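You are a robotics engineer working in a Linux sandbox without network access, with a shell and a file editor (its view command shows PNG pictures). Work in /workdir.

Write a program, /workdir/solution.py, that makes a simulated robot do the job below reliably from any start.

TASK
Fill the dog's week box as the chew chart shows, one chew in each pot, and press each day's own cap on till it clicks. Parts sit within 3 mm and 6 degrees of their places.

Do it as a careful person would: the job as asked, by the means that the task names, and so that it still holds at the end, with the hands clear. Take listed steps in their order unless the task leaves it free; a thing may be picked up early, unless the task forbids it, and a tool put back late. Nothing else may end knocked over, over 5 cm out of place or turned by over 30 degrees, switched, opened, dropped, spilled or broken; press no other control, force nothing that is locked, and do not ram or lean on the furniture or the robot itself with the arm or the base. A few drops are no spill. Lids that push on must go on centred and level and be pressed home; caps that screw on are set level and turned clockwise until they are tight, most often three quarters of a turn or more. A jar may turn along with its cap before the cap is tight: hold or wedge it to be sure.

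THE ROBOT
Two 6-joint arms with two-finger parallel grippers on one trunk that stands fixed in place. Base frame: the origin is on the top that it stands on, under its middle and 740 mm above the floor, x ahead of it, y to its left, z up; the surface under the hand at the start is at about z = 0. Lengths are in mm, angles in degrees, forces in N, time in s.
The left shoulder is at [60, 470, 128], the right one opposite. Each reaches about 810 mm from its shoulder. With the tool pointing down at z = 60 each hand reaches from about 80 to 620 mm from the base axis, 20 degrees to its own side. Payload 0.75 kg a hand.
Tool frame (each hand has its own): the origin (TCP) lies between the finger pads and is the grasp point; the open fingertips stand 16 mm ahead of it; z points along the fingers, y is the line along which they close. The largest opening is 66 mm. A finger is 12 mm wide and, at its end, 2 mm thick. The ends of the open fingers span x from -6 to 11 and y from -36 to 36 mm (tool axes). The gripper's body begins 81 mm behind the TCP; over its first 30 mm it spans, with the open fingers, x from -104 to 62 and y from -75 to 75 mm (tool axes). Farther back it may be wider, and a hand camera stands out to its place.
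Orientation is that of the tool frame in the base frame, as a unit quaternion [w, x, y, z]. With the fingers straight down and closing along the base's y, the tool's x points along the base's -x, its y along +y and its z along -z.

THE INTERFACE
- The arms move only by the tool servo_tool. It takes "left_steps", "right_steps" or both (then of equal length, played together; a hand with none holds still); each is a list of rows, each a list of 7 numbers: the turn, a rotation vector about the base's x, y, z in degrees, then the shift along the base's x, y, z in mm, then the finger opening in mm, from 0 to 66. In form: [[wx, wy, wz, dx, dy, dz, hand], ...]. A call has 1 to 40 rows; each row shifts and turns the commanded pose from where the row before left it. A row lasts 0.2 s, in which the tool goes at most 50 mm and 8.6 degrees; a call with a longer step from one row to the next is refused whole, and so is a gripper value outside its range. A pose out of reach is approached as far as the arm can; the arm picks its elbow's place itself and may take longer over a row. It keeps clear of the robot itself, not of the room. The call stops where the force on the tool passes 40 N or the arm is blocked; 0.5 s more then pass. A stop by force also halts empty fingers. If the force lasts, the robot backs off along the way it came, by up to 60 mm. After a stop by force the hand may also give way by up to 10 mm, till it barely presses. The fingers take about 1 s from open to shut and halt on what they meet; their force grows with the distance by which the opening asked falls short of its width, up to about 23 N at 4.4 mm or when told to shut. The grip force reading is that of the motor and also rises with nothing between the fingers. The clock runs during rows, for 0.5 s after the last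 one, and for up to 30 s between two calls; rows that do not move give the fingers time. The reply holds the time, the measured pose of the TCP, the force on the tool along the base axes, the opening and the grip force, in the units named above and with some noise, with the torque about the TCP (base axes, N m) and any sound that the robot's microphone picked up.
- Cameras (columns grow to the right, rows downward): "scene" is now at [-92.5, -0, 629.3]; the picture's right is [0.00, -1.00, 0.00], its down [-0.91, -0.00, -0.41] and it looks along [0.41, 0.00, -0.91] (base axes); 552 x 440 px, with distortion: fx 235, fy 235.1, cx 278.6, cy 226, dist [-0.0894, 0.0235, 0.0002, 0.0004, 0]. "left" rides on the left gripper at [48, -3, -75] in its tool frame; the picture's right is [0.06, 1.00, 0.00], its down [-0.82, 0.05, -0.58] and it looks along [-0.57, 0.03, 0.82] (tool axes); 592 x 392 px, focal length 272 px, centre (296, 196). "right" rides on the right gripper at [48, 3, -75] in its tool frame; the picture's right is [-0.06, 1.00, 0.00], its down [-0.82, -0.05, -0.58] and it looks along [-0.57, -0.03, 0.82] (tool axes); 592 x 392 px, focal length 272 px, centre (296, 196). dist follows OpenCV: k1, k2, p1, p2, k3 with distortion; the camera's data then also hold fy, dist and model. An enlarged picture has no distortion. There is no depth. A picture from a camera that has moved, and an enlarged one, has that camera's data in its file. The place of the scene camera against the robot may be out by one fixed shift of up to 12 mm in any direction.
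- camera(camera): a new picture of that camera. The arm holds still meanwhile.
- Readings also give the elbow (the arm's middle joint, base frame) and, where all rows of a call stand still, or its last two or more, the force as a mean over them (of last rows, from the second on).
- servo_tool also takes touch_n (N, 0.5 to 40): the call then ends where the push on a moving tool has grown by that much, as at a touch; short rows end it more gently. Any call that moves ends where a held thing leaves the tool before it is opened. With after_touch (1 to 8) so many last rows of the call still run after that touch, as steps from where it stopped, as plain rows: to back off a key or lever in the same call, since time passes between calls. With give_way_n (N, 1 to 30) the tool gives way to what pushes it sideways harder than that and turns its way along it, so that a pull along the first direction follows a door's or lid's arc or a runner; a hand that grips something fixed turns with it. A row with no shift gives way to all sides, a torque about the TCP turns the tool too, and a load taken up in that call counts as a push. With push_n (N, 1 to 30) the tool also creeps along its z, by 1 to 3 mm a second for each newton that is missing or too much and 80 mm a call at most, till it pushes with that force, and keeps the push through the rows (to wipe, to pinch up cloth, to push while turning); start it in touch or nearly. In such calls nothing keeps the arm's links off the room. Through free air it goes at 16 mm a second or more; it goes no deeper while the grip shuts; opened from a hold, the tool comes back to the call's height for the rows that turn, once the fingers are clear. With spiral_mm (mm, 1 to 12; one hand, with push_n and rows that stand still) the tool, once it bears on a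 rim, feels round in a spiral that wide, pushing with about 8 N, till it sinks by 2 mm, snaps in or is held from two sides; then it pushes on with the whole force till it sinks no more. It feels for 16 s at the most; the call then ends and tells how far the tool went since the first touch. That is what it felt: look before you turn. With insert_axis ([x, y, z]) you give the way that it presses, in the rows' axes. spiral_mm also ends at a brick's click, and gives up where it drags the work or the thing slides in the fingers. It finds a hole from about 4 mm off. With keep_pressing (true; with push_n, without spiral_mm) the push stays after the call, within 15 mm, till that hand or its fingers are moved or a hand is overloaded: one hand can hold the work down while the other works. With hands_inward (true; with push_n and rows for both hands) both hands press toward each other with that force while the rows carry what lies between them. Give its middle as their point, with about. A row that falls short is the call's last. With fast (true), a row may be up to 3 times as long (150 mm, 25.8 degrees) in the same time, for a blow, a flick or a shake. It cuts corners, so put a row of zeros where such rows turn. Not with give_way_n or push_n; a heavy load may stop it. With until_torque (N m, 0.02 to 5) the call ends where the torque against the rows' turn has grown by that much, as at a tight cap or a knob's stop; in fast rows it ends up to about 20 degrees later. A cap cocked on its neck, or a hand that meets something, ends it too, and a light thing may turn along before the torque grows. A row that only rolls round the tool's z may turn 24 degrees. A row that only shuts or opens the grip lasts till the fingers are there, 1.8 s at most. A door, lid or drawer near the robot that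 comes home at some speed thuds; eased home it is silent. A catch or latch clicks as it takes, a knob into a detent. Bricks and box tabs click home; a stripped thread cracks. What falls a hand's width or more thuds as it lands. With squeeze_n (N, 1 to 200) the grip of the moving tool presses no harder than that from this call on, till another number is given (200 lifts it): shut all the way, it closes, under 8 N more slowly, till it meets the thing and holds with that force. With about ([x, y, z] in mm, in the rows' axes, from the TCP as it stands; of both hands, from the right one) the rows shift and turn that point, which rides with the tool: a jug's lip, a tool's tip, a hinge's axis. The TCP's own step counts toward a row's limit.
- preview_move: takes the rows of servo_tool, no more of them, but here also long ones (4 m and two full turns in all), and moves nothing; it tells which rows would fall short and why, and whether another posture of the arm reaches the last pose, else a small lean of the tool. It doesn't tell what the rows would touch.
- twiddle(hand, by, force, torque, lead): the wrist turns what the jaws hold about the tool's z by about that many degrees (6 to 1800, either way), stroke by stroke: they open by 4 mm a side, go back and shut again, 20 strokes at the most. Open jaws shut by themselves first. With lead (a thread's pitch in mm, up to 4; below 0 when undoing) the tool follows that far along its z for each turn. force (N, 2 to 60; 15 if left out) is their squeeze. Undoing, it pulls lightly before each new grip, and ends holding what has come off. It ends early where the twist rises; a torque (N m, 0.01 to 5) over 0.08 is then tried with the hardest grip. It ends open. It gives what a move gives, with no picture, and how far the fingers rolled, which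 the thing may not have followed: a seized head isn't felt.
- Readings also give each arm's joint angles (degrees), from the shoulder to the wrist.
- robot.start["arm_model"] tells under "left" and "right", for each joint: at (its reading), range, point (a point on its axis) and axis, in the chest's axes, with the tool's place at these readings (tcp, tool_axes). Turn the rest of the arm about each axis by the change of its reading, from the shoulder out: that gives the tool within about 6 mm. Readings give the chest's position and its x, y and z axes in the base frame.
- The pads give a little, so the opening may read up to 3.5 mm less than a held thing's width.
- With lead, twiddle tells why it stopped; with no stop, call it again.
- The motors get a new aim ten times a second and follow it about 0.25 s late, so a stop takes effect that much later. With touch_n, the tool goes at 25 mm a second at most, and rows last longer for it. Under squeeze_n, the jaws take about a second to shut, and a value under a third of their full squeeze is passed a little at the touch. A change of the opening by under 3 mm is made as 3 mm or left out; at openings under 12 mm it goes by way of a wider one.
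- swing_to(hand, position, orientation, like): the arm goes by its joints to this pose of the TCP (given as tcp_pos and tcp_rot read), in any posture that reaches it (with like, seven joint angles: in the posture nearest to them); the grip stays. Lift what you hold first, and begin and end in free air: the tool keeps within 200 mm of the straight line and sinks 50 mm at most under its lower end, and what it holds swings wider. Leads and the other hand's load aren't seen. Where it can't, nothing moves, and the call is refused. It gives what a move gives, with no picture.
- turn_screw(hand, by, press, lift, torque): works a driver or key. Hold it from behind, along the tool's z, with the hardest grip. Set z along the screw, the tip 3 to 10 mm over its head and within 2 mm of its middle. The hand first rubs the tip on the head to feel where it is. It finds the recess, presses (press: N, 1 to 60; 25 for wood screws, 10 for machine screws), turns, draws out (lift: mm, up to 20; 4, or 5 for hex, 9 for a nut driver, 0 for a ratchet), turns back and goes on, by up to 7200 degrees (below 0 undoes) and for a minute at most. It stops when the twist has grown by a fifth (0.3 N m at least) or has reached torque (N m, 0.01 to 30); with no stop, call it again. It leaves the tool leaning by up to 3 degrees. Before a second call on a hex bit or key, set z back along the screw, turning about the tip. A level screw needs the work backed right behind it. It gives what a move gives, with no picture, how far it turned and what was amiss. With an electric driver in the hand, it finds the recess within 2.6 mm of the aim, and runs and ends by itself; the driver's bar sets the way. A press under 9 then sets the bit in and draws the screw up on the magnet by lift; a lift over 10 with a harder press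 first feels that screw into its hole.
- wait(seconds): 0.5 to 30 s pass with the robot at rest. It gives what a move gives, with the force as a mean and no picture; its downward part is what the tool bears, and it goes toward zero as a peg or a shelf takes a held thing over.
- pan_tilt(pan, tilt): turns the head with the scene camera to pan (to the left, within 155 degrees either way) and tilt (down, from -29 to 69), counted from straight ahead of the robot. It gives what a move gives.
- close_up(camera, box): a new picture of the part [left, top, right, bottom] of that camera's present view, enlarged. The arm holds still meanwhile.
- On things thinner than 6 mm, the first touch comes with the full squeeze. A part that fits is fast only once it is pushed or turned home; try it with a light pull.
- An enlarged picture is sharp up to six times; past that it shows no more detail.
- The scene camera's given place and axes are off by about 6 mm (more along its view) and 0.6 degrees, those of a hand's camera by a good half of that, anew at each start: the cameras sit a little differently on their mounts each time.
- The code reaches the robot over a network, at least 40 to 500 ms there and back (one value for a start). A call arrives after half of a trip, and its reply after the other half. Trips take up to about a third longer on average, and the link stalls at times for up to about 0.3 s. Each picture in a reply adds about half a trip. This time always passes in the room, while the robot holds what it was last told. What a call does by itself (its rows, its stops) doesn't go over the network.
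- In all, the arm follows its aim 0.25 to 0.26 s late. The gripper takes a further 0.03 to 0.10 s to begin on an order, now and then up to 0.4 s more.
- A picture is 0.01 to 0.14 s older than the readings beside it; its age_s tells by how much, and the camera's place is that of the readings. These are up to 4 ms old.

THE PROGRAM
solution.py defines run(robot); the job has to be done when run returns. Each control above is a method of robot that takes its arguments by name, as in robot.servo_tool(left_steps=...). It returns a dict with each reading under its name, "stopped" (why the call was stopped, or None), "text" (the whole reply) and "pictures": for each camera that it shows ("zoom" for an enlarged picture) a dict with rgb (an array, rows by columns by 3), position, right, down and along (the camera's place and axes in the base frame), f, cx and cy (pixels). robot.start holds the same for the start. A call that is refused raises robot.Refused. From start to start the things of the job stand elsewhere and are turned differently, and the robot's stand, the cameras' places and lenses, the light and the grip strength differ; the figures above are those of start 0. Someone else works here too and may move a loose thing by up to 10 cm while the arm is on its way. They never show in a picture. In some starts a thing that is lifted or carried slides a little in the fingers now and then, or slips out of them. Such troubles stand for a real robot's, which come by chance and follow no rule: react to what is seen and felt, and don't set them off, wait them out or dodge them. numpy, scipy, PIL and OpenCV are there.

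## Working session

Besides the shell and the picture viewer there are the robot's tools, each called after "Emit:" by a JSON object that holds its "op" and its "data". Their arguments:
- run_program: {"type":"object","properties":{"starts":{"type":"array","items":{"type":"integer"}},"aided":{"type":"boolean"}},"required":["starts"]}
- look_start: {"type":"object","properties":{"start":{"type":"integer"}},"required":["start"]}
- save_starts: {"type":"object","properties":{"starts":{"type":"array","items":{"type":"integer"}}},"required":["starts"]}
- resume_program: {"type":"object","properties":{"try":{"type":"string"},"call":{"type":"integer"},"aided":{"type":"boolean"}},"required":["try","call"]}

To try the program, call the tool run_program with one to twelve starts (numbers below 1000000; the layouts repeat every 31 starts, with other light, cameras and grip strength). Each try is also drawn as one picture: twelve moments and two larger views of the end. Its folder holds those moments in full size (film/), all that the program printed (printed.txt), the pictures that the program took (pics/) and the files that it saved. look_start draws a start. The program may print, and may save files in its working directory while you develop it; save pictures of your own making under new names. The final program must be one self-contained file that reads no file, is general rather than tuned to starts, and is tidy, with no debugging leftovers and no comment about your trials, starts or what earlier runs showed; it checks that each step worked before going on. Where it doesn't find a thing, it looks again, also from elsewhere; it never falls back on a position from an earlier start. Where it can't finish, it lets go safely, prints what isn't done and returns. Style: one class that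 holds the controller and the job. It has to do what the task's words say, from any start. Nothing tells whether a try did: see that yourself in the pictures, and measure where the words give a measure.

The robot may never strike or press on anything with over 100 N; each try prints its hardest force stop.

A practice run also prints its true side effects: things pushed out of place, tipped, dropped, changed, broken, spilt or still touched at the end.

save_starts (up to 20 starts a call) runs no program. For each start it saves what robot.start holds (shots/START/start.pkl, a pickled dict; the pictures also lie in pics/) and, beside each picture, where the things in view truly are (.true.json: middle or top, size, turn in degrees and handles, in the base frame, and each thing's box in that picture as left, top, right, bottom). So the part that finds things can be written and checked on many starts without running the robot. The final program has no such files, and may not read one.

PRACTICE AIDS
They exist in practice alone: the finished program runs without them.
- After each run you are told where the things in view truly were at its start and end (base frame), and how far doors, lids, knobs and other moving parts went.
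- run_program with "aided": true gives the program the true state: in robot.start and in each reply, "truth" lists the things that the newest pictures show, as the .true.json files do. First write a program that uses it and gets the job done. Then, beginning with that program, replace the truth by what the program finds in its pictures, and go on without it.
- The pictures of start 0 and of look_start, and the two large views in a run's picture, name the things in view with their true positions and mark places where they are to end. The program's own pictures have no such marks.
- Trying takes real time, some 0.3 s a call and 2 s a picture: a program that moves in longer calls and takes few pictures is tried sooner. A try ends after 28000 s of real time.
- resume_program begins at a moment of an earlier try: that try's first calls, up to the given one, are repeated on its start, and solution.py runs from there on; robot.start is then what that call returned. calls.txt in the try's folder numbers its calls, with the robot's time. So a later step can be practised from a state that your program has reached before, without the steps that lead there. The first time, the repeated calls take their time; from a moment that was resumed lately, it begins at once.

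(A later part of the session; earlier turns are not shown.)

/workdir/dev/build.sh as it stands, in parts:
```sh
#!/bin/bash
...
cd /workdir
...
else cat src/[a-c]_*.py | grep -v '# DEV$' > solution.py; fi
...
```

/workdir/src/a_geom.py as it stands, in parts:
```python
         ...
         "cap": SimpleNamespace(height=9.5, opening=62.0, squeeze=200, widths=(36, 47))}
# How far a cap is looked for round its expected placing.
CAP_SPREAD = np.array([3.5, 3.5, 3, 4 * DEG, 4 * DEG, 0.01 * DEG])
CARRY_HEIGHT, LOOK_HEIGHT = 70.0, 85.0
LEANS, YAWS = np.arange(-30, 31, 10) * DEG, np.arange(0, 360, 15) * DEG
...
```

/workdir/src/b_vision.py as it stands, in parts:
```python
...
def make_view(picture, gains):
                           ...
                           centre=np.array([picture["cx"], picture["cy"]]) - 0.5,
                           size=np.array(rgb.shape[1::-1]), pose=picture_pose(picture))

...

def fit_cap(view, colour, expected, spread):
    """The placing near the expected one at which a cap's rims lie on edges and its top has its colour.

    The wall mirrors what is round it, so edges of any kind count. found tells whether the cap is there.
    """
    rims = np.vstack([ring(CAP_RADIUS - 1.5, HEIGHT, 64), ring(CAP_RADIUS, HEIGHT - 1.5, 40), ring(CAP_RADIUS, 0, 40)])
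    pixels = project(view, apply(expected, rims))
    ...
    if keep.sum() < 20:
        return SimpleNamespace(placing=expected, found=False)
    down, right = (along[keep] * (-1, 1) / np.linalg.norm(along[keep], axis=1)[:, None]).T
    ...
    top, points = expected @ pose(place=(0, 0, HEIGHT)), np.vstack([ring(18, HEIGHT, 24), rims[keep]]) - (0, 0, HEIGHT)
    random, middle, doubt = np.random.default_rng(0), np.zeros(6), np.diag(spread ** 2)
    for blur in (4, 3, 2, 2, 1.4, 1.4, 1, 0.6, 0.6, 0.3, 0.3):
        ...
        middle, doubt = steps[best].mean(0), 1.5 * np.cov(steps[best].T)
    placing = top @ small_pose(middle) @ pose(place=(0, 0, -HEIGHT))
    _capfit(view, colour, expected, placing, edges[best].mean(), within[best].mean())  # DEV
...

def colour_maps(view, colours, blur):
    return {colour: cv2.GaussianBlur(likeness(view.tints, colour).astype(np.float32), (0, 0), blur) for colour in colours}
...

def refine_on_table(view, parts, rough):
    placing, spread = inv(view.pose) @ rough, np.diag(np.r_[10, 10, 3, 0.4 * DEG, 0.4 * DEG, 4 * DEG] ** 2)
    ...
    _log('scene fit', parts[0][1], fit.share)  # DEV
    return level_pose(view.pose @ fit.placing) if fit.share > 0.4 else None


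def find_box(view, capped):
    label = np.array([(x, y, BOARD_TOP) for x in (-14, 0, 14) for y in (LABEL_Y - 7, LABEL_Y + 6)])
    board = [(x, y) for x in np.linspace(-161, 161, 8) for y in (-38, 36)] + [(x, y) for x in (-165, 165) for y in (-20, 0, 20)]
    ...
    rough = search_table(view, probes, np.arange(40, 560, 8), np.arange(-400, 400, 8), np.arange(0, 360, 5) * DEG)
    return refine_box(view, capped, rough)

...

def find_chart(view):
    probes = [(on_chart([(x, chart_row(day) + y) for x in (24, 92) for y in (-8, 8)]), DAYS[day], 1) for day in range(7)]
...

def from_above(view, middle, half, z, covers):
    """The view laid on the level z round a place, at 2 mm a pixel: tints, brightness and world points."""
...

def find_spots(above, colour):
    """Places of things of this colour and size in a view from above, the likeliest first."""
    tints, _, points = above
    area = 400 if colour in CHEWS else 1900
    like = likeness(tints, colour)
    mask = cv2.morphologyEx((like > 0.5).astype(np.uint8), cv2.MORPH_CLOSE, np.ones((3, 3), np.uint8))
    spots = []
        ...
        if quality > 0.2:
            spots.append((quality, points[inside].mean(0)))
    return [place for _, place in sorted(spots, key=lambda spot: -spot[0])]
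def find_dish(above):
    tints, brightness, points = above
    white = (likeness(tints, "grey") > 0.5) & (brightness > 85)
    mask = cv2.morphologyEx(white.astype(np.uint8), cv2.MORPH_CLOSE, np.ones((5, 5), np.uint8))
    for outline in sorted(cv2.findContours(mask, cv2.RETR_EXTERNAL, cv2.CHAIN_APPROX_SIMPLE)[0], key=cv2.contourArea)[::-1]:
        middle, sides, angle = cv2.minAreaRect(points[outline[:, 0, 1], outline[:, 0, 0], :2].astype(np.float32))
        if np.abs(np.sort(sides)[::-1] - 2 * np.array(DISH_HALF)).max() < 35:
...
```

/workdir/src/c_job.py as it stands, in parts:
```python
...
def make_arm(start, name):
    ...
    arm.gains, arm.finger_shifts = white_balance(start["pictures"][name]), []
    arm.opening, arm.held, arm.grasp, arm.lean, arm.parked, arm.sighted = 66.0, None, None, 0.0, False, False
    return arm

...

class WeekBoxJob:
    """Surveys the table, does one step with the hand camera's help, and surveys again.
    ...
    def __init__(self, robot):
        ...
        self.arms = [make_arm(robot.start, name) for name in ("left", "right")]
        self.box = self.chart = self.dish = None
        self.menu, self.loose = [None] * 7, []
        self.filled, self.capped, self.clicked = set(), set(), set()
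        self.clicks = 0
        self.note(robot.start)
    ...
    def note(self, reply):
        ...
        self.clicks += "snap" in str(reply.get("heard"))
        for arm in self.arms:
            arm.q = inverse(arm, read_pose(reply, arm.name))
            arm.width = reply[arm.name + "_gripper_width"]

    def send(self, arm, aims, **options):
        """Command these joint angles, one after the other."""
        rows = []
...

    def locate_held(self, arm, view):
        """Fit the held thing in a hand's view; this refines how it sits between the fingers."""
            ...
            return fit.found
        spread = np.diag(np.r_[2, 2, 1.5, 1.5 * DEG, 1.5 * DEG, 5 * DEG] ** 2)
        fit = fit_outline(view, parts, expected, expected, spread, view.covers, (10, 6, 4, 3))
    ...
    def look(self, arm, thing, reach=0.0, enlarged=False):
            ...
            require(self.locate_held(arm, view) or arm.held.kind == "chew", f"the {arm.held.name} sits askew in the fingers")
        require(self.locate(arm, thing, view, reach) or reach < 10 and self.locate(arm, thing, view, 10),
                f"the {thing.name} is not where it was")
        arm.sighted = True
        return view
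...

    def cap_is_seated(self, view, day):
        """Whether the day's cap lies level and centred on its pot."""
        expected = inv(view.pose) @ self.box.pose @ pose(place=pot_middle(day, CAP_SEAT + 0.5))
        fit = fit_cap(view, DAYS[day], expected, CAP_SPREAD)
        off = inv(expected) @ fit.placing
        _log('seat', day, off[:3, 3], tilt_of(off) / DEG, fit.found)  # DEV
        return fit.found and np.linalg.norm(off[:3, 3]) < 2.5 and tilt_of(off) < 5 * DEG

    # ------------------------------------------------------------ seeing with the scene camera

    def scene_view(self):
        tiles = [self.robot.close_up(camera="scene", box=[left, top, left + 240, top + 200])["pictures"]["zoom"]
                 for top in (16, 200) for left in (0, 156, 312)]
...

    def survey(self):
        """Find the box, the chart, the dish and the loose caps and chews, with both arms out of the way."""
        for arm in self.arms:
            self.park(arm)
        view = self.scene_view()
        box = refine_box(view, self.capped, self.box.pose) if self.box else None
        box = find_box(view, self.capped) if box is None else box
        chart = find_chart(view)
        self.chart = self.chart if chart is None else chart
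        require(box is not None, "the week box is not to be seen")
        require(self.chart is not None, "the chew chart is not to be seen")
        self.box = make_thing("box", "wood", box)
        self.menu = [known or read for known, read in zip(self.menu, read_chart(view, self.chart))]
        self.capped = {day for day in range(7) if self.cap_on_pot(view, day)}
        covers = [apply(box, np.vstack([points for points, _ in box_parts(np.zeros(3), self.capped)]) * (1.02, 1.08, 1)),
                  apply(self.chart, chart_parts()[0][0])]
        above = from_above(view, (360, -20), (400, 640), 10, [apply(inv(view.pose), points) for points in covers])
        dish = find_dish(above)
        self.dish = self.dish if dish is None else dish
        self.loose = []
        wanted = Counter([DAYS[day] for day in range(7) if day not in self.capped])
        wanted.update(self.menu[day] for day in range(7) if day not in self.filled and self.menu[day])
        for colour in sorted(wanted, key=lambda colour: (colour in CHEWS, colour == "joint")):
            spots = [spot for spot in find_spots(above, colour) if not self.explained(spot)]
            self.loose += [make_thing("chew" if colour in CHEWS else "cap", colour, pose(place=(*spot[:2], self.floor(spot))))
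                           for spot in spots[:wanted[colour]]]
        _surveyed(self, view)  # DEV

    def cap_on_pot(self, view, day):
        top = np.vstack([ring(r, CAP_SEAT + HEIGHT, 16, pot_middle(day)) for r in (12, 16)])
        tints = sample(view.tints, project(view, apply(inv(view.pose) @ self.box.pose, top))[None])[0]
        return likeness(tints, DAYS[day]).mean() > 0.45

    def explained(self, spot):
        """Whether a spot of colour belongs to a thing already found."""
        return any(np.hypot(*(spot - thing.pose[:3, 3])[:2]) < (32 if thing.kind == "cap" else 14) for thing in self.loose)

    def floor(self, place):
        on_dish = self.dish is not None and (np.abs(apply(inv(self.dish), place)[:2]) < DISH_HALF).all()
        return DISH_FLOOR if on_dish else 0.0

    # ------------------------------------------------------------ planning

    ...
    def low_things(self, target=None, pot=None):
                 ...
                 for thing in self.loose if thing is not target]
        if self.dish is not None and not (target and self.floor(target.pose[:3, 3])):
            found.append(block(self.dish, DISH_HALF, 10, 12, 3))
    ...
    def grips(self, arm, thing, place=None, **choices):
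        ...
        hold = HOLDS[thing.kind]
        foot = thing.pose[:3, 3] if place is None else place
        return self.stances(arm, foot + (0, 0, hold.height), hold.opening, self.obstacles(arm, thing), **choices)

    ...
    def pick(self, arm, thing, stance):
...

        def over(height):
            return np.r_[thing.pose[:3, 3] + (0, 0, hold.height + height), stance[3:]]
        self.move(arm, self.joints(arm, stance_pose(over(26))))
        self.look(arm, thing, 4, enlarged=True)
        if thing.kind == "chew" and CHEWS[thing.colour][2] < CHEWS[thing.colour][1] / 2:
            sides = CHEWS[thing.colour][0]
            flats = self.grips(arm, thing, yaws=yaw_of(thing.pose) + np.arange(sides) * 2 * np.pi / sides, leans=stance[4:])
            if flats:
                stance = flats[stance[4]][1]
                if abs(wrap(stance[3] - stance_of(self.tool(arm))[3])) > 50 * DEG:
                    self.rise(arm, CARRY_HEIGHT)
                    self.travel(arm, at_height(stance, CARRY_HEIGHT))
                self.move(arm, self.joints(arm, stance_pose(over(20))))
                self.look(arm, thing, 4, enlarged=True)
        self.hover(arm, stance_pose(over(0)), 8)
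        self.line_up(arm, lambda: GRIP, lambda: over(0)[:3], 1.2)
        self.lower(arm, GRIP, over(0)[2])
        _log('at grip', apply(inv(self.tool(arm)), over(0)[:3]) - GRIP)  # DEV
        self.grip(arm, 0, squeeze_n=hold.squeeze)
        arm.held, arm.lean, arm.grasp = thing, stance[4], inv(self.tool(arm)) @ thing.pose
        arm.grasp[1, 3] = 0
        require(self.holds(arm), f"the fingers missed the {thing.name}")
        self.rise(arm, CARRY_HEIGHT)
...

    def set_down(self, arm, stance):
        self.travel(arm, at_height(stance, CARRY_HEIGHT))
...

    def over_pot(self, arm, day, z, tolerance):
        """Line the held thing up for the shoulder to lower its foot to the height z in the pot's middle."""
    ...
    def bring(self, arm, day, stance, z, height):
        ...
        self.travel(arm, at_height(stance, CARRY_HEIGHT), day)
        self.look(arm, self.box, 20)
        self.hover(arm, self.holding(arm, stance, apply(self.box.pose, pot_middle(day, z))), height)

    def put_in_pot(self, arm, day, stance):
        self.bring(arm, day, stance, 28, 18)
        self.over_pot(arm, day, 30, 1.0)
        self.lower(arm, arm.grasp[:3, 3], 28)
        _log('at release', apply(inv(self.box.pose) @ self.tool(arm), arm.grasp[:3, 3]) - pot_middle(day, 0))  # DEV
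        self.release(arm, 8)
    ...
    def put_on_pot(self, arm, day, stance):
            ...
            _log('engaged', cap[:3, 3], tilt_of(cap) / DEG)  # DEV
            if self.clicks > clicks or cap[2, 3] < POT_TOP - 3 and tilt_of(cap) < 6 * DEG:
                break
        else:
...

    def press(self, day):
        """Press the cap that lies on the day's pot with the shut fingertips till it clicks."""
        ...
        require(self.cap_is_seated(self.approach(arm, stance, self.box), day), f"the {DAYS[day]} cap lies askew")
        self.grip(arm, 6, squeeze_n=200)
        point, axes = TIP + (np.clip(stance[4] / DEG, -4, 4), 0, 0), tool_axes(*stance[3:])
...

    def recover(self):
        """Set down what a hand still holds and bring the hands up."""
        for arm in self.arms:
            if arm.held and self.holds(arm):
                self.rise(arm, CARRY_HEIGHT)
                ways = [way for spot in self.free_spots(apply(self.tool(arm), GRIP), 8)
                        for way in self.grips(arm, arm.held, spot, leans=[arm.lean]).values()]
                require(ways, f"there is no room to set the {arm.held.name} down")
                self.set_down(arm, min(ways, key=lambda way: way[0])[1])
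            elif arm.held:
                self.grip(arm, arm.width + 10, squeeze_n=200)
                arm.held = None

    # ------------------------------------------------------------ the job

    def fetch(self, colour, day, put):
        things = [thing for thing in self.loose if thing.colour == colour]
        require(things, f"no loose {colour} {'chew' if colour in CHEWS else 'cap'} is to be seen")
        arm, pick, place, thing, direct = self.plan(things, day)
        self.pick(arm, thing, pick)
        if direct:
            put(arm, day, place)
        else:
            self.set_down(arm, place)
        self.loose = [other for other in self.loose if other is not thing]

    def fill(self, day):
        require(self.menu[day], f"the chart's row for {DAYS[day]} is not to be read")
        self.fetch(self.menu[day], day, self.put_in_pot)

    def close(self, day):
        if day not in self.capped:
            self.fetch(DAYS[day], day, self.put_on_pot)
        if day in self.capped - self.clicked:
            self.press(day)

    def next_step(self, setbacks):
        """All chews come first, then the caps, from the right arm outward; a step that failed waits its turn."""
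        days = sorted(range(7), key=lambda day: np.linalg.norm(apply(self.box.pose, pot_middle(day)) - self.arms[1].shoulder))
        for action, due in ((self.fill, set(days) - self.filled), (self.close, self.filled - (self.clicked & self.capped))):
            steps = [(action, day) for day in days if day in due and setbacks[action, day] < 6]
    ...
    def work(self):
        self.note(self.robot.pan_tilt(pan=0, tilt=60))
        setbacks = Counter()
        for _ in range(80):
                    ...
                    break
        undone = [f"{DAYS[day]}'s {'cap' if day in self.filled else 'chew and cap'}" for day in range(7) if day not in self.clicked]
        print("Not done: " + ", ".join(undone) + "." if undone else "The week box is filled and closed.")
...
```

```bash
cd /workdir && cat > dev/ed.py <<'E'
A,B,C='/workdir/src/a_geom.py','/workdir/src/b_vision.py','/workdir/src/c_job.py'
def sub(f,a,b):
    s=open(f).read();assert s.count(a)==1,(f,a[:60],s.count(a));open(f,'w').write(s.replace(a,b))
def between(f,a,b,new):
    s=open(f).read();assert s.count(a)==1,(f,a[:60],s.count(a));i=s.index(a);j=s.index(b,i) if b else len(s);open(f,'w').write(s[:i]+new+s[j:])
E
python3 - <<'E'
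import sys;sys.path.insert(0,'dev')
from ed import *
sub(A,'''# How far a cap is looked for round its expected placing.
CAP_SPREAD = np.array([3.5, 3.5, 3, 4 * DEG, 4 * DEG, 0.01 * DEG])
''','')
sub(B,'''def fit_cap(view, colour, expected, spread):
    """The placing near the expected one at which a cap's rims lie on edges and its top has its colour.

    The wall mirrors what is round it, so edges of any kind count. found tells whether the cap is there.
    """
''','''def fit_cap(view, colour, expected, shifts, tilts):
    """The placing near the expected one at which a cap's rims lie on edges and its top has its colour.

    shifts and tilts tell how far it may be off. Its wall mirrors what is round it, so edges of any kind count.
    """
''')
sub(B,"return SimpleNamespace(placing=expected, found=False)","return SimpleNamespace(placing=expected, score=0.0, found=False)")
sub(B,'''    random, middle, doubt =''','''    spread = np.r_[shifts, np.array(tilts) * DEG, 1e-4]
    random, middle, doubt =''')
between(B,'''    placing = top @ small_pose(middle)''','def colour_maps','''    placing, edges, within = top @ small_pose(middle) @ pose(place=(0, 0, -HEIGHT)), edges[best].mean(), within[best].mean()
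    _capfit(view, colour, expected, placing, edges, within)  # DEV
    return SimpleNamespace(placing=placing, score=edges + 0.3 * within, found=edges > 0.3 and within > 0.7)


def find_cap(view, colour, rough):
    """Fit a cap that lies near this placing, at any height and slant."""
    tilts = [(0, 0, 0), *ring(28 * DEG, 0, 6)]
    starts = [rough @ pose(place=(0, 0, HEIGHT)) @ pose(rot(tilt)) @ pose(place=(0, 0, -HEIGHT)) for tilt in tilts]
    fits = [fit_cap(view, colour, start, (9, 9, 9), (10, 10)) for start in starts]
    fits = [fit_cap(view, colour, fit.placing, (2, 2, 4), (5, 5)) for fit in sorted(fits, key=lambda fit: -fit.score)[:3]]
    return max(fits, key=lambda fit: fit.score)


''')
sub(B,'''def refine_on_table(view, parts, rough):''','''def refine_on_table(view, parts, rough, least=0.4):''')
sub(B,"if fit.share > 0.4 else None","if fit.share > least else None")
between(B,"def find_box(view, capped):","    label = np","""def find_box(view, capped, last=None):
    \"\"\"The week box's pose; it is looked for where it was last seen, then on the whole table.\"\"\"
    def refine(rough, least):
        return refine_on_table(view, box_parts(apply(inv(rough), view.pose[:3, 3]), capped), rough, least)

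    found = None if last is None else refine(last, 0.62)
    if found is not None:
        return found
""")
between(B,"    return refine_box(view, capped, rough)","def find_chart","    return refine(rough, 0.4)\n\n\n")
between(B,"def from_above(","def find_spots",'''def from_above(view, level, half, covers):
    """The view laid on the xy plane of a pose, at 2 mm a pixel, without what the covers (camera frame) hide."""
    xs, ys = np.meshgrid(*(np.arange(-reach, reach, 2.0) for reach in half))
    points = apply(level, np.dstack([xs, ys, 0 * xs]))
    pixels = project(view, apply(inv(view.pose), points))
    free = (paint(view, covers) < 0).astype(np.float32)[..., None]
    return SimpleNamespace(tints=sample(view.tints * free, pixels), points=points,
                           brightness=sample(view.rgb * free, pixels).mean(2))


def news(above, before):
    """A view from above with all left blank that looks as it did before."""
    lighter = np.log((above.brightness + 20) / (before.brightness + 20))
    change = np.hypot(np.linalg.norm(above.tints - before.tints, axis=2) / 0.07, (lighter - np.median(lighter)) / 0.3)
    changed = cv2.morphologyEx((change > 1).astype(np.uint8), cv2.MORPH_OPEN, np.ones((3, 3), np.uint8))
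    changed = cv2.morphologyEx(changed, cv2.MORPH_CLOSE, np.ones((9, 9), np.uint8))
    return SimpleNamespace(tints=above.tints * changed[..., None], points=above.points)


''')
sub(B,'''    tints, _, points = above
    area = 400 if colour in CHEWS else 1900
    like = likeness(tints, colour)
''','''    area = 400 if colour in CHEWS else 1900
    like = likeness(above.tints, colour)
''')
sub(B,"spots.append((quality, points[inside].mean(0)))","spots.append((quality, above.points[inside].mean(0)))")
sub(B,'''    tints, brightness, points = above
    white = (likeness(tints, "grey") > 0.5) & (brightness > 85)
''','''    white = (likeness(above.tints, "grey") > 0.5) & (above.brightness > 85)
''')
sub(B,"cv2.minAreaRect(points[outline[:, 0, 1], outline[:, 0, 0], :2].astype(np.float32))","cv2.minAreaRect(above.points[outline[:, 0, 1], outline[:, 0, 0], :2].astype(np.float32))")

sub(C,'''    arm.opening, arm.held, arm.grasp, arm.lean, arm.parked, arm.sighted = 66.0, None, None, 0.0, False, False
''','''    arm.opening, arm.held, arm.grasp, arm.parked, arm.sighted = 66.0, None, None, False, False
''')
sub(C,'''class WeekBoxJob:''','''def square_yaws(thing):
    """The yaws at which the fingers meet a chew's flat sides, or leave a tilted cap's slant as it is."""
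    if thing.kind == "cap":
        uphill = np.arctan2(thing.pose[1, 2], thing.pose[0, 2])
        return uphill + np.array([-15, 0, 15, 165, 180, 195]) * DEG if tilt_of(thing.pose) > 12 * DEG else []
    sides, width, corner = CHEWS[thing.colour]
    return yaw_of(thing.pose) + np.arange(sides) * 2 * np.pi / sides if corner < width / 2 else []


def upright_lean(arm):
    """The tool's lean at which the held thing is upright."""
    return np.arctan2(-arm.grasp[0, 2], -arm.grasp[2, 2])


def between_fingers(grasp):
    """A cap's pose in the tool's frame as the fingers leave it: centred, and tilted only about the closing line."""
    axes = rot_y(np.arctan2(grasp[0, 2], grasp[2, 2]))
    middle = np.array([0, 0, HEIGHT / 2])
    return pose(axes, apply(grasp, middle) * (1, 0, 1) - axes @ middle)


class WeekBoxJob:''')
sub(C,'''        self.box = self.chart = self.dish = None
        self.menu, self.loose = [None] * 7, []
        self.filled, self.capped, self.clicked = set(), set(), set()
''','''        self.box = self.chart = self.dish = self.bare_box = None
        self.menu, self.loose = [None] * 7, []
        self.filled, self.occupied, self.capped, self.clicked = set(), set(), set(), set()
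''')
between(C,"    def locate_held(self","        spread = np.diag(np.r_[2, 2, 1.5",'''    def locate_tilted(self, thing, view):
        """Fit a cap that need not stand level in a hand's view."""
        fit = find_cap(view, thing.colour, inv(view.pose) @ thing.pose)
        if fit.found:
            thing.pose = view.pose @ fit.placing
            thing.pose[2, 3] = max(thing.pose[2, 3] - 1, CAP_RADIUS * np.sin(tilt_of(thing.pose)))
            _log('tilted', thing.pose[:3, 3], tilt_of(thing.pose) / DEG, fit.score)  # DEV
        return fit.found

    def locate_held(self, arm, view):
        """Fit the held thing in a hand's view; this refines how it sits between the fingers."""
        if arm.held.kind == "cap":
            fit = fit_cap(view, arm.held.colour, inv(arm.mount) @ between_fingers(arm.grasp), (3.5, 0.8, 3.5), (1.2, 4))
            fit = fit if fit.found else find_cap(view, arm.held.colour, fit.placing)
            arm.grasp = arm.mount @ fit.placing if fit.found else arm.grasp
            return fit.found
        expected, parts = inv(arm.mount) @ arm.grasp, self.parts(arm.held)
''')
between(C,"        require(self.locate(arm, thing, view, reach) or reach < 10","        arm.sighted = True",'''        standing = thing.kind != "cap" or thing.pose[2, 3] <= DISH_FLOOR and tilt_of(thing.pose) == 0
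        found = standing and (self.locate(arm, thing, view, reach) or reach < 10 and self.locate(arm, thing, view, 10))
        require(found or thing.kind == "cap" and self.locate_tilted(thing, view), f"the {thing.name} is not where it was")
''')
between(C,"    def cap_is_seated(","    # ------------------------------------------------------------ seeing with the scene",'''    def cap_is_seated(self, view, day):
        """Whether the day's cap lies level and centred on its pot."""
        expected = inv(view.pose) @ self.box.pose @ pose(place=pot_middle(day, CAP_SEAT + 2))
        fit = fit_cap(view, DAYS[day], expected, (3.5, 3.5, 3), (4, 4))
        fit = fit if fit.found else find_cap(view, DAYS[day], expected)
        require(fit.found, f"the {DAYS[day]} cap is not on its pot")
        off = inv(expected) @ fit.placing
        _log('seat', day, off[:3, 3], tilt_of(off) / DEG, fit.found)  # DEV
        return np.hypot(*off[:2, 3]) < 2.2 and off[2, 3] < 4 and tilt_of(off) < 5 * DEG

''')
between(C,"    def survey(self):","    def cap_on_pot",'''    def survey(self):
        """Find the box, the chart, the dish and the loose caps and chews, with both arms out of the way."""
        for arm in self.arms:
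            self.park(arm)
        for pan in (0, 25, -25):
            view = self.scene_view(pan)
            box, chart = find_box(view, self.capped, self.box and self.box.pose), find_chart(view)
            self.chart = self.chart if chart is None else chart
            if chart is not None:
                self.menu = [known or read for known, read in zip(self.menu, read_chart(view, chart))]
            if box is not None and all(self.menu):
                break
        require(box is not None, "the week box is not to be seen")
        require(self.chart is not None, "the chew chart is not to be seen")
        self.box = make_thing("box", "wood", box)
        self.capped = {day for day in range(7) if self.cap_on_pot(view, day)}
        self.clicked &= self.capped
        self.occupied = {day for day in set(range(7)) - self.capped if self.chew_in_pot(view, day)}
        above = self.table_top(view)
        dish = find_dish(above)
        self.dish = self.dish if dish is None else dish
        self.loose = []
        self.collect(above)
        on_box = from_above(view, box @ pose(place=(0, 0, 28)), np.array(BOARD_HALF) + 30, [])
        if not self.missing():
            self.bare_box = on_box
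        elif self.bare_box:
            self.collect(news(on_box, self.bare_box))
        _surveyed(self, view)  # DEV

    def table_top(self, view):
        """A view laid on the table, without the box and the chart."""
        box = np.vstack([points for points, _ in box_parts(np.zeros(3), self.capped)]) * (1.02, 1.08, 1)
        covers = [apply(self.box.pose, box), apply(self.chart, chart_parts()[0][0])]
        return from_above(view, pose(place=(360, -20, 10)), (400, 640),
                          [apply(inv(view.pose), points) for points in covers] + view.covers)

    def missing(self):
        """How many things of each colour are still needed and have not been found."""
        wanted = Counter(DAYS[day] for day in range(7) if day not in self.capped)
        wanted.update(self.menu[day] for day in range(7) if day not in self.filled and self.menu[day])
        return wanted - Counter(thing.colour for thing in self.loose)

    def collect(self, above):
        """Add the missing things that a view from above shows to the loose ones."""
        for colour, count in sorted(self.missing().items(), key=lambda item: (item[0] in CHEWS, item[0] == "joint")):
            kind = "chew" if colour in CHEWS else "cap"
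            spots = [spot for spot in find_spots(above, colour) if not self.explained(spot, kind)]
            self.loose += [make_thing(kind, colour, pose(place=(*spot[:2], self.floor(spot, kind)))) for spot in spots[:count]]

    def search(self, colour):
        """Look for a missing thing from the hands, one part of the table after the other."""
        for arm in self.arms:
            self.park(self.arms[arm is self.arms[0]])
            for bearing in np.array([-10, -50, -85]) * arm.side * DEG:
                ways = self.stances(arm, arm.shoulder + rot_z(bearing) @ (340, 0, 40), arm.width, self.obstacles(arm))
                if ways and colour in self.missing():
                    self.travel(arm, min(ways.values(), key=lambda way: way[0])[1])
                    self.collect(self.table_top(self.hand_view(arm)))

''')
sub(C,'''    def scene_view(self):
''','''    def scene_view(self, pan):
        if pan != self.pan:
            self.note(self.robot.pan_tilt(pan=pan, tilt=60))
            self.pan, self.bare_box = pan, None
''')
sub(C,"self.box = self.chart = self.dish = self.bare_box = None","self.pan = self.box = self.chart = self.dish = self.bare_box = None")
sub(C,"        self.note(self.robot.pan_tilt(pan=0, tilt=60))\n        setbacks","        setbacks")
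sub(B,"size=np.array(rgb.shape[1::-1]), pose=picture_pose(picture))","size=np.array(rgb.shape[1::-1]), pose=picture_pose(picture), covers=[])")
between(C,"    def explained(self","    # ------------------------------------------------------------ planning",'''    def explained(self, spot, kind):
        """Whether a spot of colour belongs to a thing already found, or is a chew in a pot."""
        places = [(thing.pose[:3, 3], 14 if "chew" in (kind, thing.kind) and thing.kind != "cap" else 30) for thing in self.loose]
        places += [(apply(self.box.pose, pot_middle(day)), POT_BORE) for day in range(7) if kind == "chew"]
        return any(np.hypot(*(spot - place)[:2]) < reach for place, reach in places)

    def on_dish(self, place):
        return self.dish is not None and (np.abs(apply(inv(self.dish), place)[:2]) < DISH_HALF).all()

    def floor(self, place, kind):
        """The height at which a thing's foot is to be expected at this place."""
        if (np.abs(apply(inv(self.box.pose), place)[:2]) < np.array(BOARD_HALF) + (10 if kind == "cap" else 2)).all():
            return CAP_SEAT + 4 if kind == "cap" else BOARD_TOP
        return DISH_FLOOR if self.on_dish(place) else 0.0

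''')
sub(C,'''14 if "chew" in (kind, thing.kind) and thing.kind != "cap" else 30)''','''30 if thing.kind == "cap" else 14)''')
sub(C,"not (target and self.floor(target.pose[:3, 3]))","not (target and self.on_dish(target.pose[:3, 3]))")
sub(C,'''        foot = thing.pose[:3, 3] if place is None else place
        return self.stances(arm, foot + (0, 0, hold.height), hold.opening''','''        point = apply(thing.pose if place is None else pose(place=place), (0, 0, hold.height))
        return self.stances(arm, point, hold.opening''')
between(C,"        def over(height):","        self.hover(arm, stance_pose(over(0)), 8)",'''        def over(height):
            return np.r_[apply(thing.pose, (0, 0, hold.height)) + (0, 0, height), stance[3:]]
        clear = 26 if thing.pose[2, 3] <= DISH_FLOOR else 34
        self.move(arm, self.joints(arm, stance_pose(over(clear))))
        self.look(arm, thing, 4, enlarged=True)
        ways = (self.grips(arm, thing, yaws=square_yaws(thing), leans=stance[4:])
                or self.grips(arm, thing, yaws=stance[3:4], leans=stance[4:]) or self.grips(arm, thing))
        require(ways, f"there is no room for the fingers beside the {thing.name}")
        planned, stance = stance, best_of(ways)
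        turn = np.abs(wrap(stance[3:] - planned[3:])).max()
        if turn > 50 * DEG:
            self.rise(arm, CARRY_HEIGHT)
            self.travel(arm, at_height(stance, CARRY_HEIGHT))
        if turn > DEG:
            self.move(arm, self.joints(arm, stance_pose(over(clear - 6))))
            self.look(arm, thing, 4, enlarged=True)
''')
sub(C,'''        arm.held, arm.lean, arm.grasp = thing, stance[4], inv(self.tool(arm)) @ thing.pose
        arm.grasp[1, 3] = 0
''','''        arm.held, arm.grasp = thing, inv(self.tool(arm)) @ thing.pose
        if thing.kind == "cap":
            arm.grasp = between_fingers(arm.grasp)
        arm.grasp[1, 3] = 0
''')
sub(C,'''def square_yaws(thing):''','''def best_of(ways):
    """The stance that costs least."""
    return min(ways.values(), key=lambda way: way[0])[1]


def square_yaws(thing):''')
sub(C,"self.travel(arm, min(ways.values(), key=lambda way: way[0])[1])","self.travel(arm, best_of(ways))")
between(C,"    def set_down(self","    def over_pot",'''    def let_down(self, arm, floor):
        """Lower the held thing till its lowest point is at this height, and let it go."""
        slant = CAP_RADIUS * np.sin(tilt_of(self.tool(arm) @ arm.grasp))
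        self.lower(arm, arm.grasp[:3, 3], floor + slant, learn=False)
        self.release(arm, 14)

    def set_down(self, arm, stance):
        self.travel(arm, at_height(stance, CARRY_HEIGHT))
        require(self.holds(arm), f"the {arm.held.name} has left the fingers")
        self.locate_held(arm, self.hand_view(arm))
        self.hover(arm, self.holding(arm, stance, np.r_[stance[:2], 0]), 12)
        self.let_down(arm, 0)

''')
sub(C,'''        self.over_pot(arm, day, 30, 1.0)
        self.lower(arm, arm.grasp[:3, 3], 28)
''','''        self.over_pot(arm, day, POT_TOP, 1.5)
        self.lower(arm, arm.grasp[:3, 3], POT_TOP + 4)
        self.over_pot(arm, day, POT_TOP - 3, 1.2)
        self.lower(arm, arm.grasp[:3, 3], 28, learn=False)
''')
sub(C,'''            if self.clicks > clicks or cap[2, 3] < POT_TOP - 3 and tilt_of(cap) < 6 * DEG:
''','''            caught = cap[2, 3] < POT_TOP - 2.5 or cap[2, 3] < POT_TOP - 0.7 and np.hypot(*cap[:2, 3]) < 1.2
            if self.clicks > clicks or caught and tilt_of(cap) < 6 * DEG:
''')
sub(C,'''        self.look(arm, self.box, 20)
        self.hover(arm, self.holding''','''        self.look(arm, self.box, 20)
        require(arm.held.kind == "chew" or abs(upright_lean(arm) - stance[4]) < 13 * DEG,
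                f"the {arm.held.name} sits askew in the fingers")
        self.hover(arm, self.holding''')
between(C,"    def press(self, day):","        self.grip(arm, 6, squeeze_n=200)",'''    def visit(self, day):
        """Bring an empty hand over the day's pot; returns the arm, its stance for pressing and its view."""
        ways = [(cost + (arm.parked or abs(wrap(stance[3] - stance_of(self.tool(arm))[3])) / 2), arm, stance)
                for arm in self.arms for cost, stance in self.pot_stances(arm, day, CAP_SEAT + HEIGHT + 6, 6).values()]
        require(ways, f"no hand reaches {DAYS[day]}'s pot")
        _, arm, stance = min(ways, key=lambda way: way[0])
        arm.opening = HOLDS["cap"].opening
        return arm, stance, self.approach(arm, stance, self.box)

    def press(self, arm, day, stance):
        """Press the cap that lies on the day's pot with the shut fingertips till it clicks."""
        top = CAP_SEAT + HEIGHT + 1
''')
between(C,"    def recover(self):","    def next_step",'''    def recover(self):
        """Set down on the mat what a hand still holds."""
        for arm in self.arms:
            if arm.held:
                self.grip(arm, 0)
                if not self.holds(arm):
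                    arm.held = None
                    self.grip(arm, arm.width + 10, squeeze_n=200)
                    continue
                self.rise(arm, CARRY_HEIGHT)
                self.locate_held(arm, self.hand_view(arm))
                lean = np.clip(upright_lean(arm), LEANS[0], LEANS[-1])
                spots = self.free_spots(apply(self.tool(arm), GRIP), 8)
                ways = {number: way for number, spot in enumerate(spots)
                        for way in self.grips(arm, arm.held, spot, leans=[lean]).values()}
                require(ways, f"there is no room to set the {arm.held.name} down")
                self.set_down(arm, best_of(ways))

    def withdraw(self, arm):
        """Put down, where it is, what could not be taken anywhere else, and take the hand away."""
        if arm.held:
            below = np.array(self.low_things(arm.held))
            beside = gaps(apply(self.tool(arm), [GRIP]), below)[0][:, 0]
            self.let_down(arm, below[beside < CAP_RADIUS, 6].max(initial=0))
        self.park(arm)

    # ------------------------------------------------------------ the job

    def fetch(self, colour, day, put):
        if not any(thing.colour == colour for thing in self.loose):
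            self.search(colour)
        things = [thing for thing in self.loose if thing.colour == colour]
        require(things, f"no loose {colour} {'chew' if colour in CHEWS else 'cap'} is to be seen")
        things = [thing for thing in things if thing.pose[2, 3] > DISH_FLOOR] or things
        arm, pick, place, thing, direct = self.plan(things, day)
        self.pick(arm, thing, pick)
        if direct:
            put(arm, day, place)
        else:
            self.set_down(arm, place)
        self.loose = [other for other in self.loose if other is not thing]

    def fill(self, day):
        chew = self.menu[day]
        require(chew, f"the chart's row for {DAYS[day]} is not to be read")
        if day in self.occupied or chew in self.missing():
            there = self.chew_in_pot(self.visit(day)[2], day)
            require(there in (None, chew), f"a {there} chew lies in {DAYS[day]}'s pot")
            if there:
                self.filled.add(day)
                return
        self.fetch(chew, day, self.put_in_pot)

    def close(self, day):
        if day not in self.capped:
            self.fetch(DAYS[day], day, self.put_on_pot)
        if day in self.capped - self.clicked:
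            arm, stance, view = self.visit(day)
            if self.cap_is_seated(view, day):
                self.press(arm, day, stance)
            else:
                print(f"The {DAYS[day]} cap lies askew and is put on anew.")
                self.capped.discard(day)
                self.loose.append(make_thing("cap", DAYS[day], self.box.pose @ pose(place=pot_middle(day, CAP_SEAT + 4))))
                self.fetch(DAYS[day], day, self.put_on_pot)

''')
sub(C,"(self.close, self.filled - (self.clicked & self.capped))","(self.close, self.filled - self.clicked)")
sub(C,'''        undone = [f"''','''        for arm in self.arms:
            try:
                self.withdraw(arm)
            except (RuntimeError, self.robot.Refused) as trouble:
                print(f"The {arm.name} hand stays where it is: {trouble}.")
        undone = [f"''')
E
grep -n "clicked" src/c_job.py; sed -n '/def look/,/return view/p' src/c_job.py
```

```text
65:        self.filled, self.occupied, self.capped, self.clicked = set(), set(), set(), set()
352:        self.clicked &= self.capped
680:            self.clicked.add(day)
711:        self.clicked.add(day)
769:        if day in self.capped - self.clicked:
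782:        for action, due in ((self.fill, set(days) - self.filled), (self.close, self.filled - self.clicked)):
810:        undone = [f"{DAYS[day]}'s {'cap' if day in self.filled else 'chew and cap'}" for day in range(7) if day not in self.clicked]
    def look(self, arm, thing, reach=0.0, enlarged=False):
        """Find a thing, and what the hand holds, in a new picture from the hand."""
        view = self.hand_view(arm, ring(32 if thing.kind == "cap" else 21, 8, 12) + thing.pose[:3, 3] if enlarged else None)
        if arm.held:
            require(self.holds(arm), f"the {arm.held.name} has left the fingers")
            require(self.locate_held(arm, view) or arm.held.kind == "chew", f"the {arm.held.name} sits askew in the fingers")
        standing = thing.kind != "cap" or thing.pose[2, 3] <= DISH_FLOOR and tilt_of(thing.pose) == 0
        found = standing and (self.locate(arm, thing, view, reach) or reach < 10 and self.locate(arm, thing, view, 10))
        require(found or thing.kind == "cap" and self.locate_tilted(thing, view), f"the {thing.name} is not where it was")
        arm.sighted = True
        return view
```

```bash
cd /workdir && python3 - <<'E'
import sys;sys.path.insert(0,'dev')
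from ed import *
sub(C,"        self.clicked &= self.capped\n","")
sub(C,'''        self.collect(above)
        on_box''','''        self.collect(above)
        self.capped |= {day for day in self.clicked if DAYS[day] in self.missing()}
        self.clicked &= self.capped
        on_box''')
sub(C,"tilt_of(thing.pose) == 0","tilt_of(thing.pose) < DEG")
E
cat > dev/drop.py <<'E'
# practice only: opens the fingers at random moments of a carry, to exercise the recovery from a lost hold
def run(robot):
    robot=_Rec(robot);t=_time.time();job=WeekBoxJob(robot);R=np.random.default_rng(int(abs(robot.start['left_tcp_pos'][0]*10)+abs(robot.start['right_tcp_pos'][1]*10)));S=dict(held=None,at=-1,n=0,count=0)
    plain=robot.servo_tool
    def servo(**k):
        key='left_steps' if 'left_steps' in k else 'right_steps';arm=job.arms[key[0]=='r']
        if arm.held is not S['held']:
            S.update(held=arm.held,n=0,at=R.choice([0,1,1,1,1,2,2,3,4]) if arm.held and R.random()<.3 and S['count']<5 else -1)
        if arm.held and k[key][-1][6]==0:
            if S['n']==S['at']:
                rows=[list(r) for r in k[key]];i=int(R.uniform(.2,1)*max(len(rows)-6,1));S['count']+=1
                for r in rows[i:i+5]: r[6]=float(arm.width+7)
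                k[key]=rows;log('DROP',arm.held.name,'call',S['n'],'row',i,'of',len(rows));print('[test drop]',arm.held.name,S['n'])
            S['n']+=1
        return plain(**k)
    robot.servo_tool=servo
    try: job.work()
    except Exception: log('CRASH',_tb.format_exc());print(_tb.format_exc()[-600:])
    finally: log('END calls',len(robot.log),'real',_time.time()-t,'sim',job.reply['time_s']);robot.save();_pk.dump(_FITS,open('fits.pkl','wb'))
E
cat > dev/t_replay.py <<'E'
# replays the surveys of a logged run through the current survey code
import sys,re,time
from lib import *
import lib
exec(open('src/c_job.py').read());_log=lambda *a:None;_surveyed=lambda *a:None
d=sys.argv[1];L=load(d);ns=[n for n in range(5,len(L)) if all(l[0]=='close_up' and l[1]['camera']=='scene' for l in L[n-5:n+1]) and L[n][1]['box'][:2]==[312,200]]
st={int(l[1:].split(']')[0]):eval(re.search(r'filled (\[.*?\])',l)[1]) for l in open(d+'/dev.txt') if 'SURVEY' in l}
class Fake:
    start=L[0][2];n=0
    def pan_tilt(s,**k): return s.start
    def close_up(s,**k): s.n+=1;return L[s.n][2]
r=Fake();job=WeekBoxJob(r);job.park=lambda arm:None;ims=[]
for n in ns:
    if n not in st: continue
    r.n=n-6;job.filled=set(st[n]);before=job.bare_box;t=time.time();job.survey()
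    print(n,'occ',sorted(job.occupied),'cap',sorted(job.capped),'missing',dict(job.missing()),len(job.loose),'t %.1f'%(time.time()-t))
    if before and job.bare_box is not before:
        N=news(job.bare_box,before);b=job.bare_box.brightness;ims.append(np.clip(np.dstack([b,b,b+255*(np.abs(N.tints).sum(2)>0)]),0,255).astype(np.uint8))
cv2.imwrite('dev/m.png',mont(ims[:16],4,400))
E
python3 dev/t_replay.py runs/015_start23 | cut -c1-100; python3 dev/t_plan.py 0 9 2>&1 | tail -4 | cut -c1-200
```

```text
11 occ [] cap [] missing {} 14 t 2.3
37 occ [] cap [] missing {} 14 t 0.7
68 occ [6] cap [] missing {} 13 t 0.7
94 occ [6] cap [] missing {} 13 t 0.7
106 occ [6] cap [] missing {} 13 t 0.7
138 occ [5, 6] cap [] missing {} 12 t 0.7
169 occ [4, 5, 6] cap [] missing {} 11 t 0.7
199 occ [3, 4, 5, 6] cap [] missing {} 10 t 0.7
231 occ [2, 3, 4, 5, 6] cap [] missing {} 9 t 0.7
261 occ [1, 2, 3, 4, 5, 6] cap [] missing {} 8 t 0.7
289 occ [0, 1, 2, 3, 4, 5, 6] cap [] missing {} 7 t 0.7
334 occ [0, 1, 2, 3, 4, 5] cap [6] missing {} 6 t 0.7
388 occ [0, 1, 2, 3, 4] cap [5, 6] missing {} 5 t 0.7
428 occ [0, 1, 2, 3] cap [4, 5, 6] missing {} 4 t 0.7
446 occ [0, 1, 2, 3] cap [4, 5, 6] missing {} 4 t 0.7
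481 occ [0, 1, 2] cap [3, 4, 5, 6] missing {} 3 t 0.7
491 occ [0, 1, 2] cap [3, 4, 5, 6] missing {} 3 t 0.7
541 occ [0, 1] cap [2, 3, 4, 5, 6] missing {} 2 t 0.7
584 occ [0] cap [1, 2, 3, 4, 5, 6] missing {} 1 t 0.6
633 occ [] cap [0, 1, 2, 3, 4, 5, 6] missing {} 0 t 0.7
650 occ [] cap [0, 1, 2, 3, 4, 5, 6] missing {} 0 t 0.6
0 L0> R0 L10 L10 L0 L0 L0 L0 | R0 R0 R0 R0 R0 R10 R20 worst 1.2 4s
9 L0> R0 L0> R0 L20 L10 L10 L0 L0 | R-10 R0 R0 R-10 R10 R20 L10 worst 1.0 5s
```

View /workdir/dev/m.png

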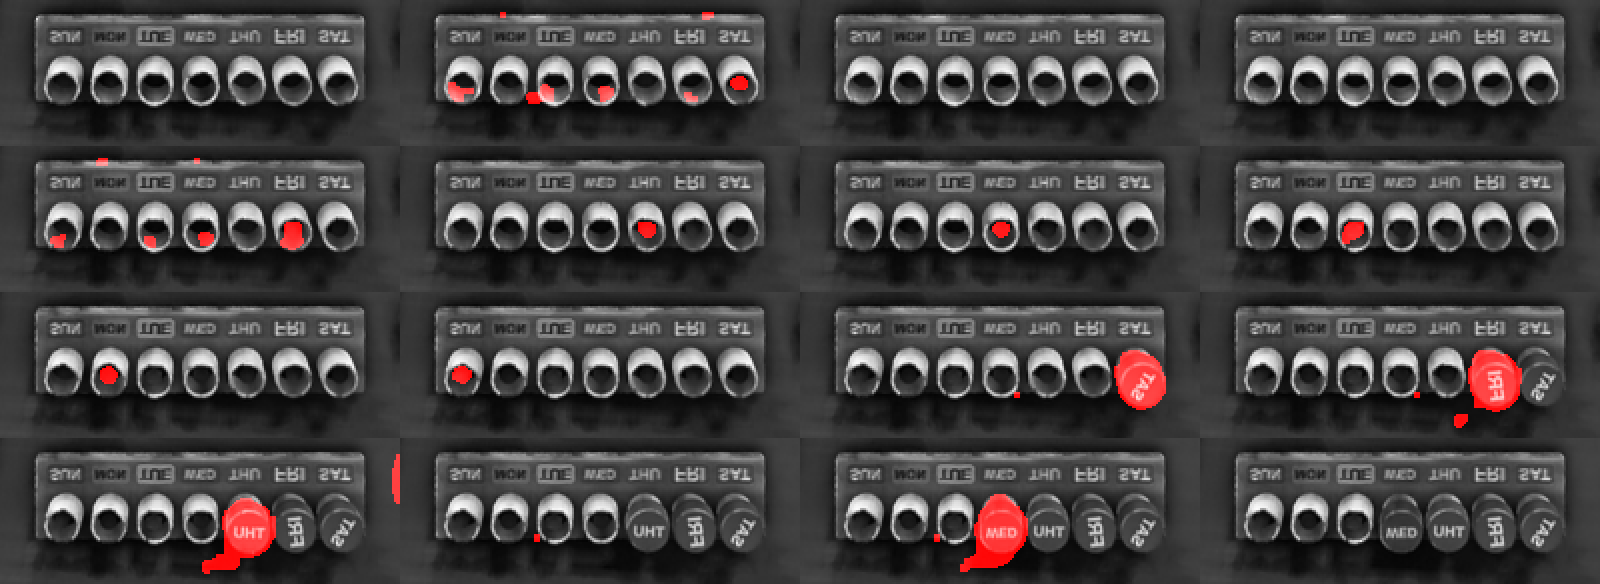

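```bash
cd /workdir
dev/build.sh dev/drop.py
```

```text
1547 solution.py
```

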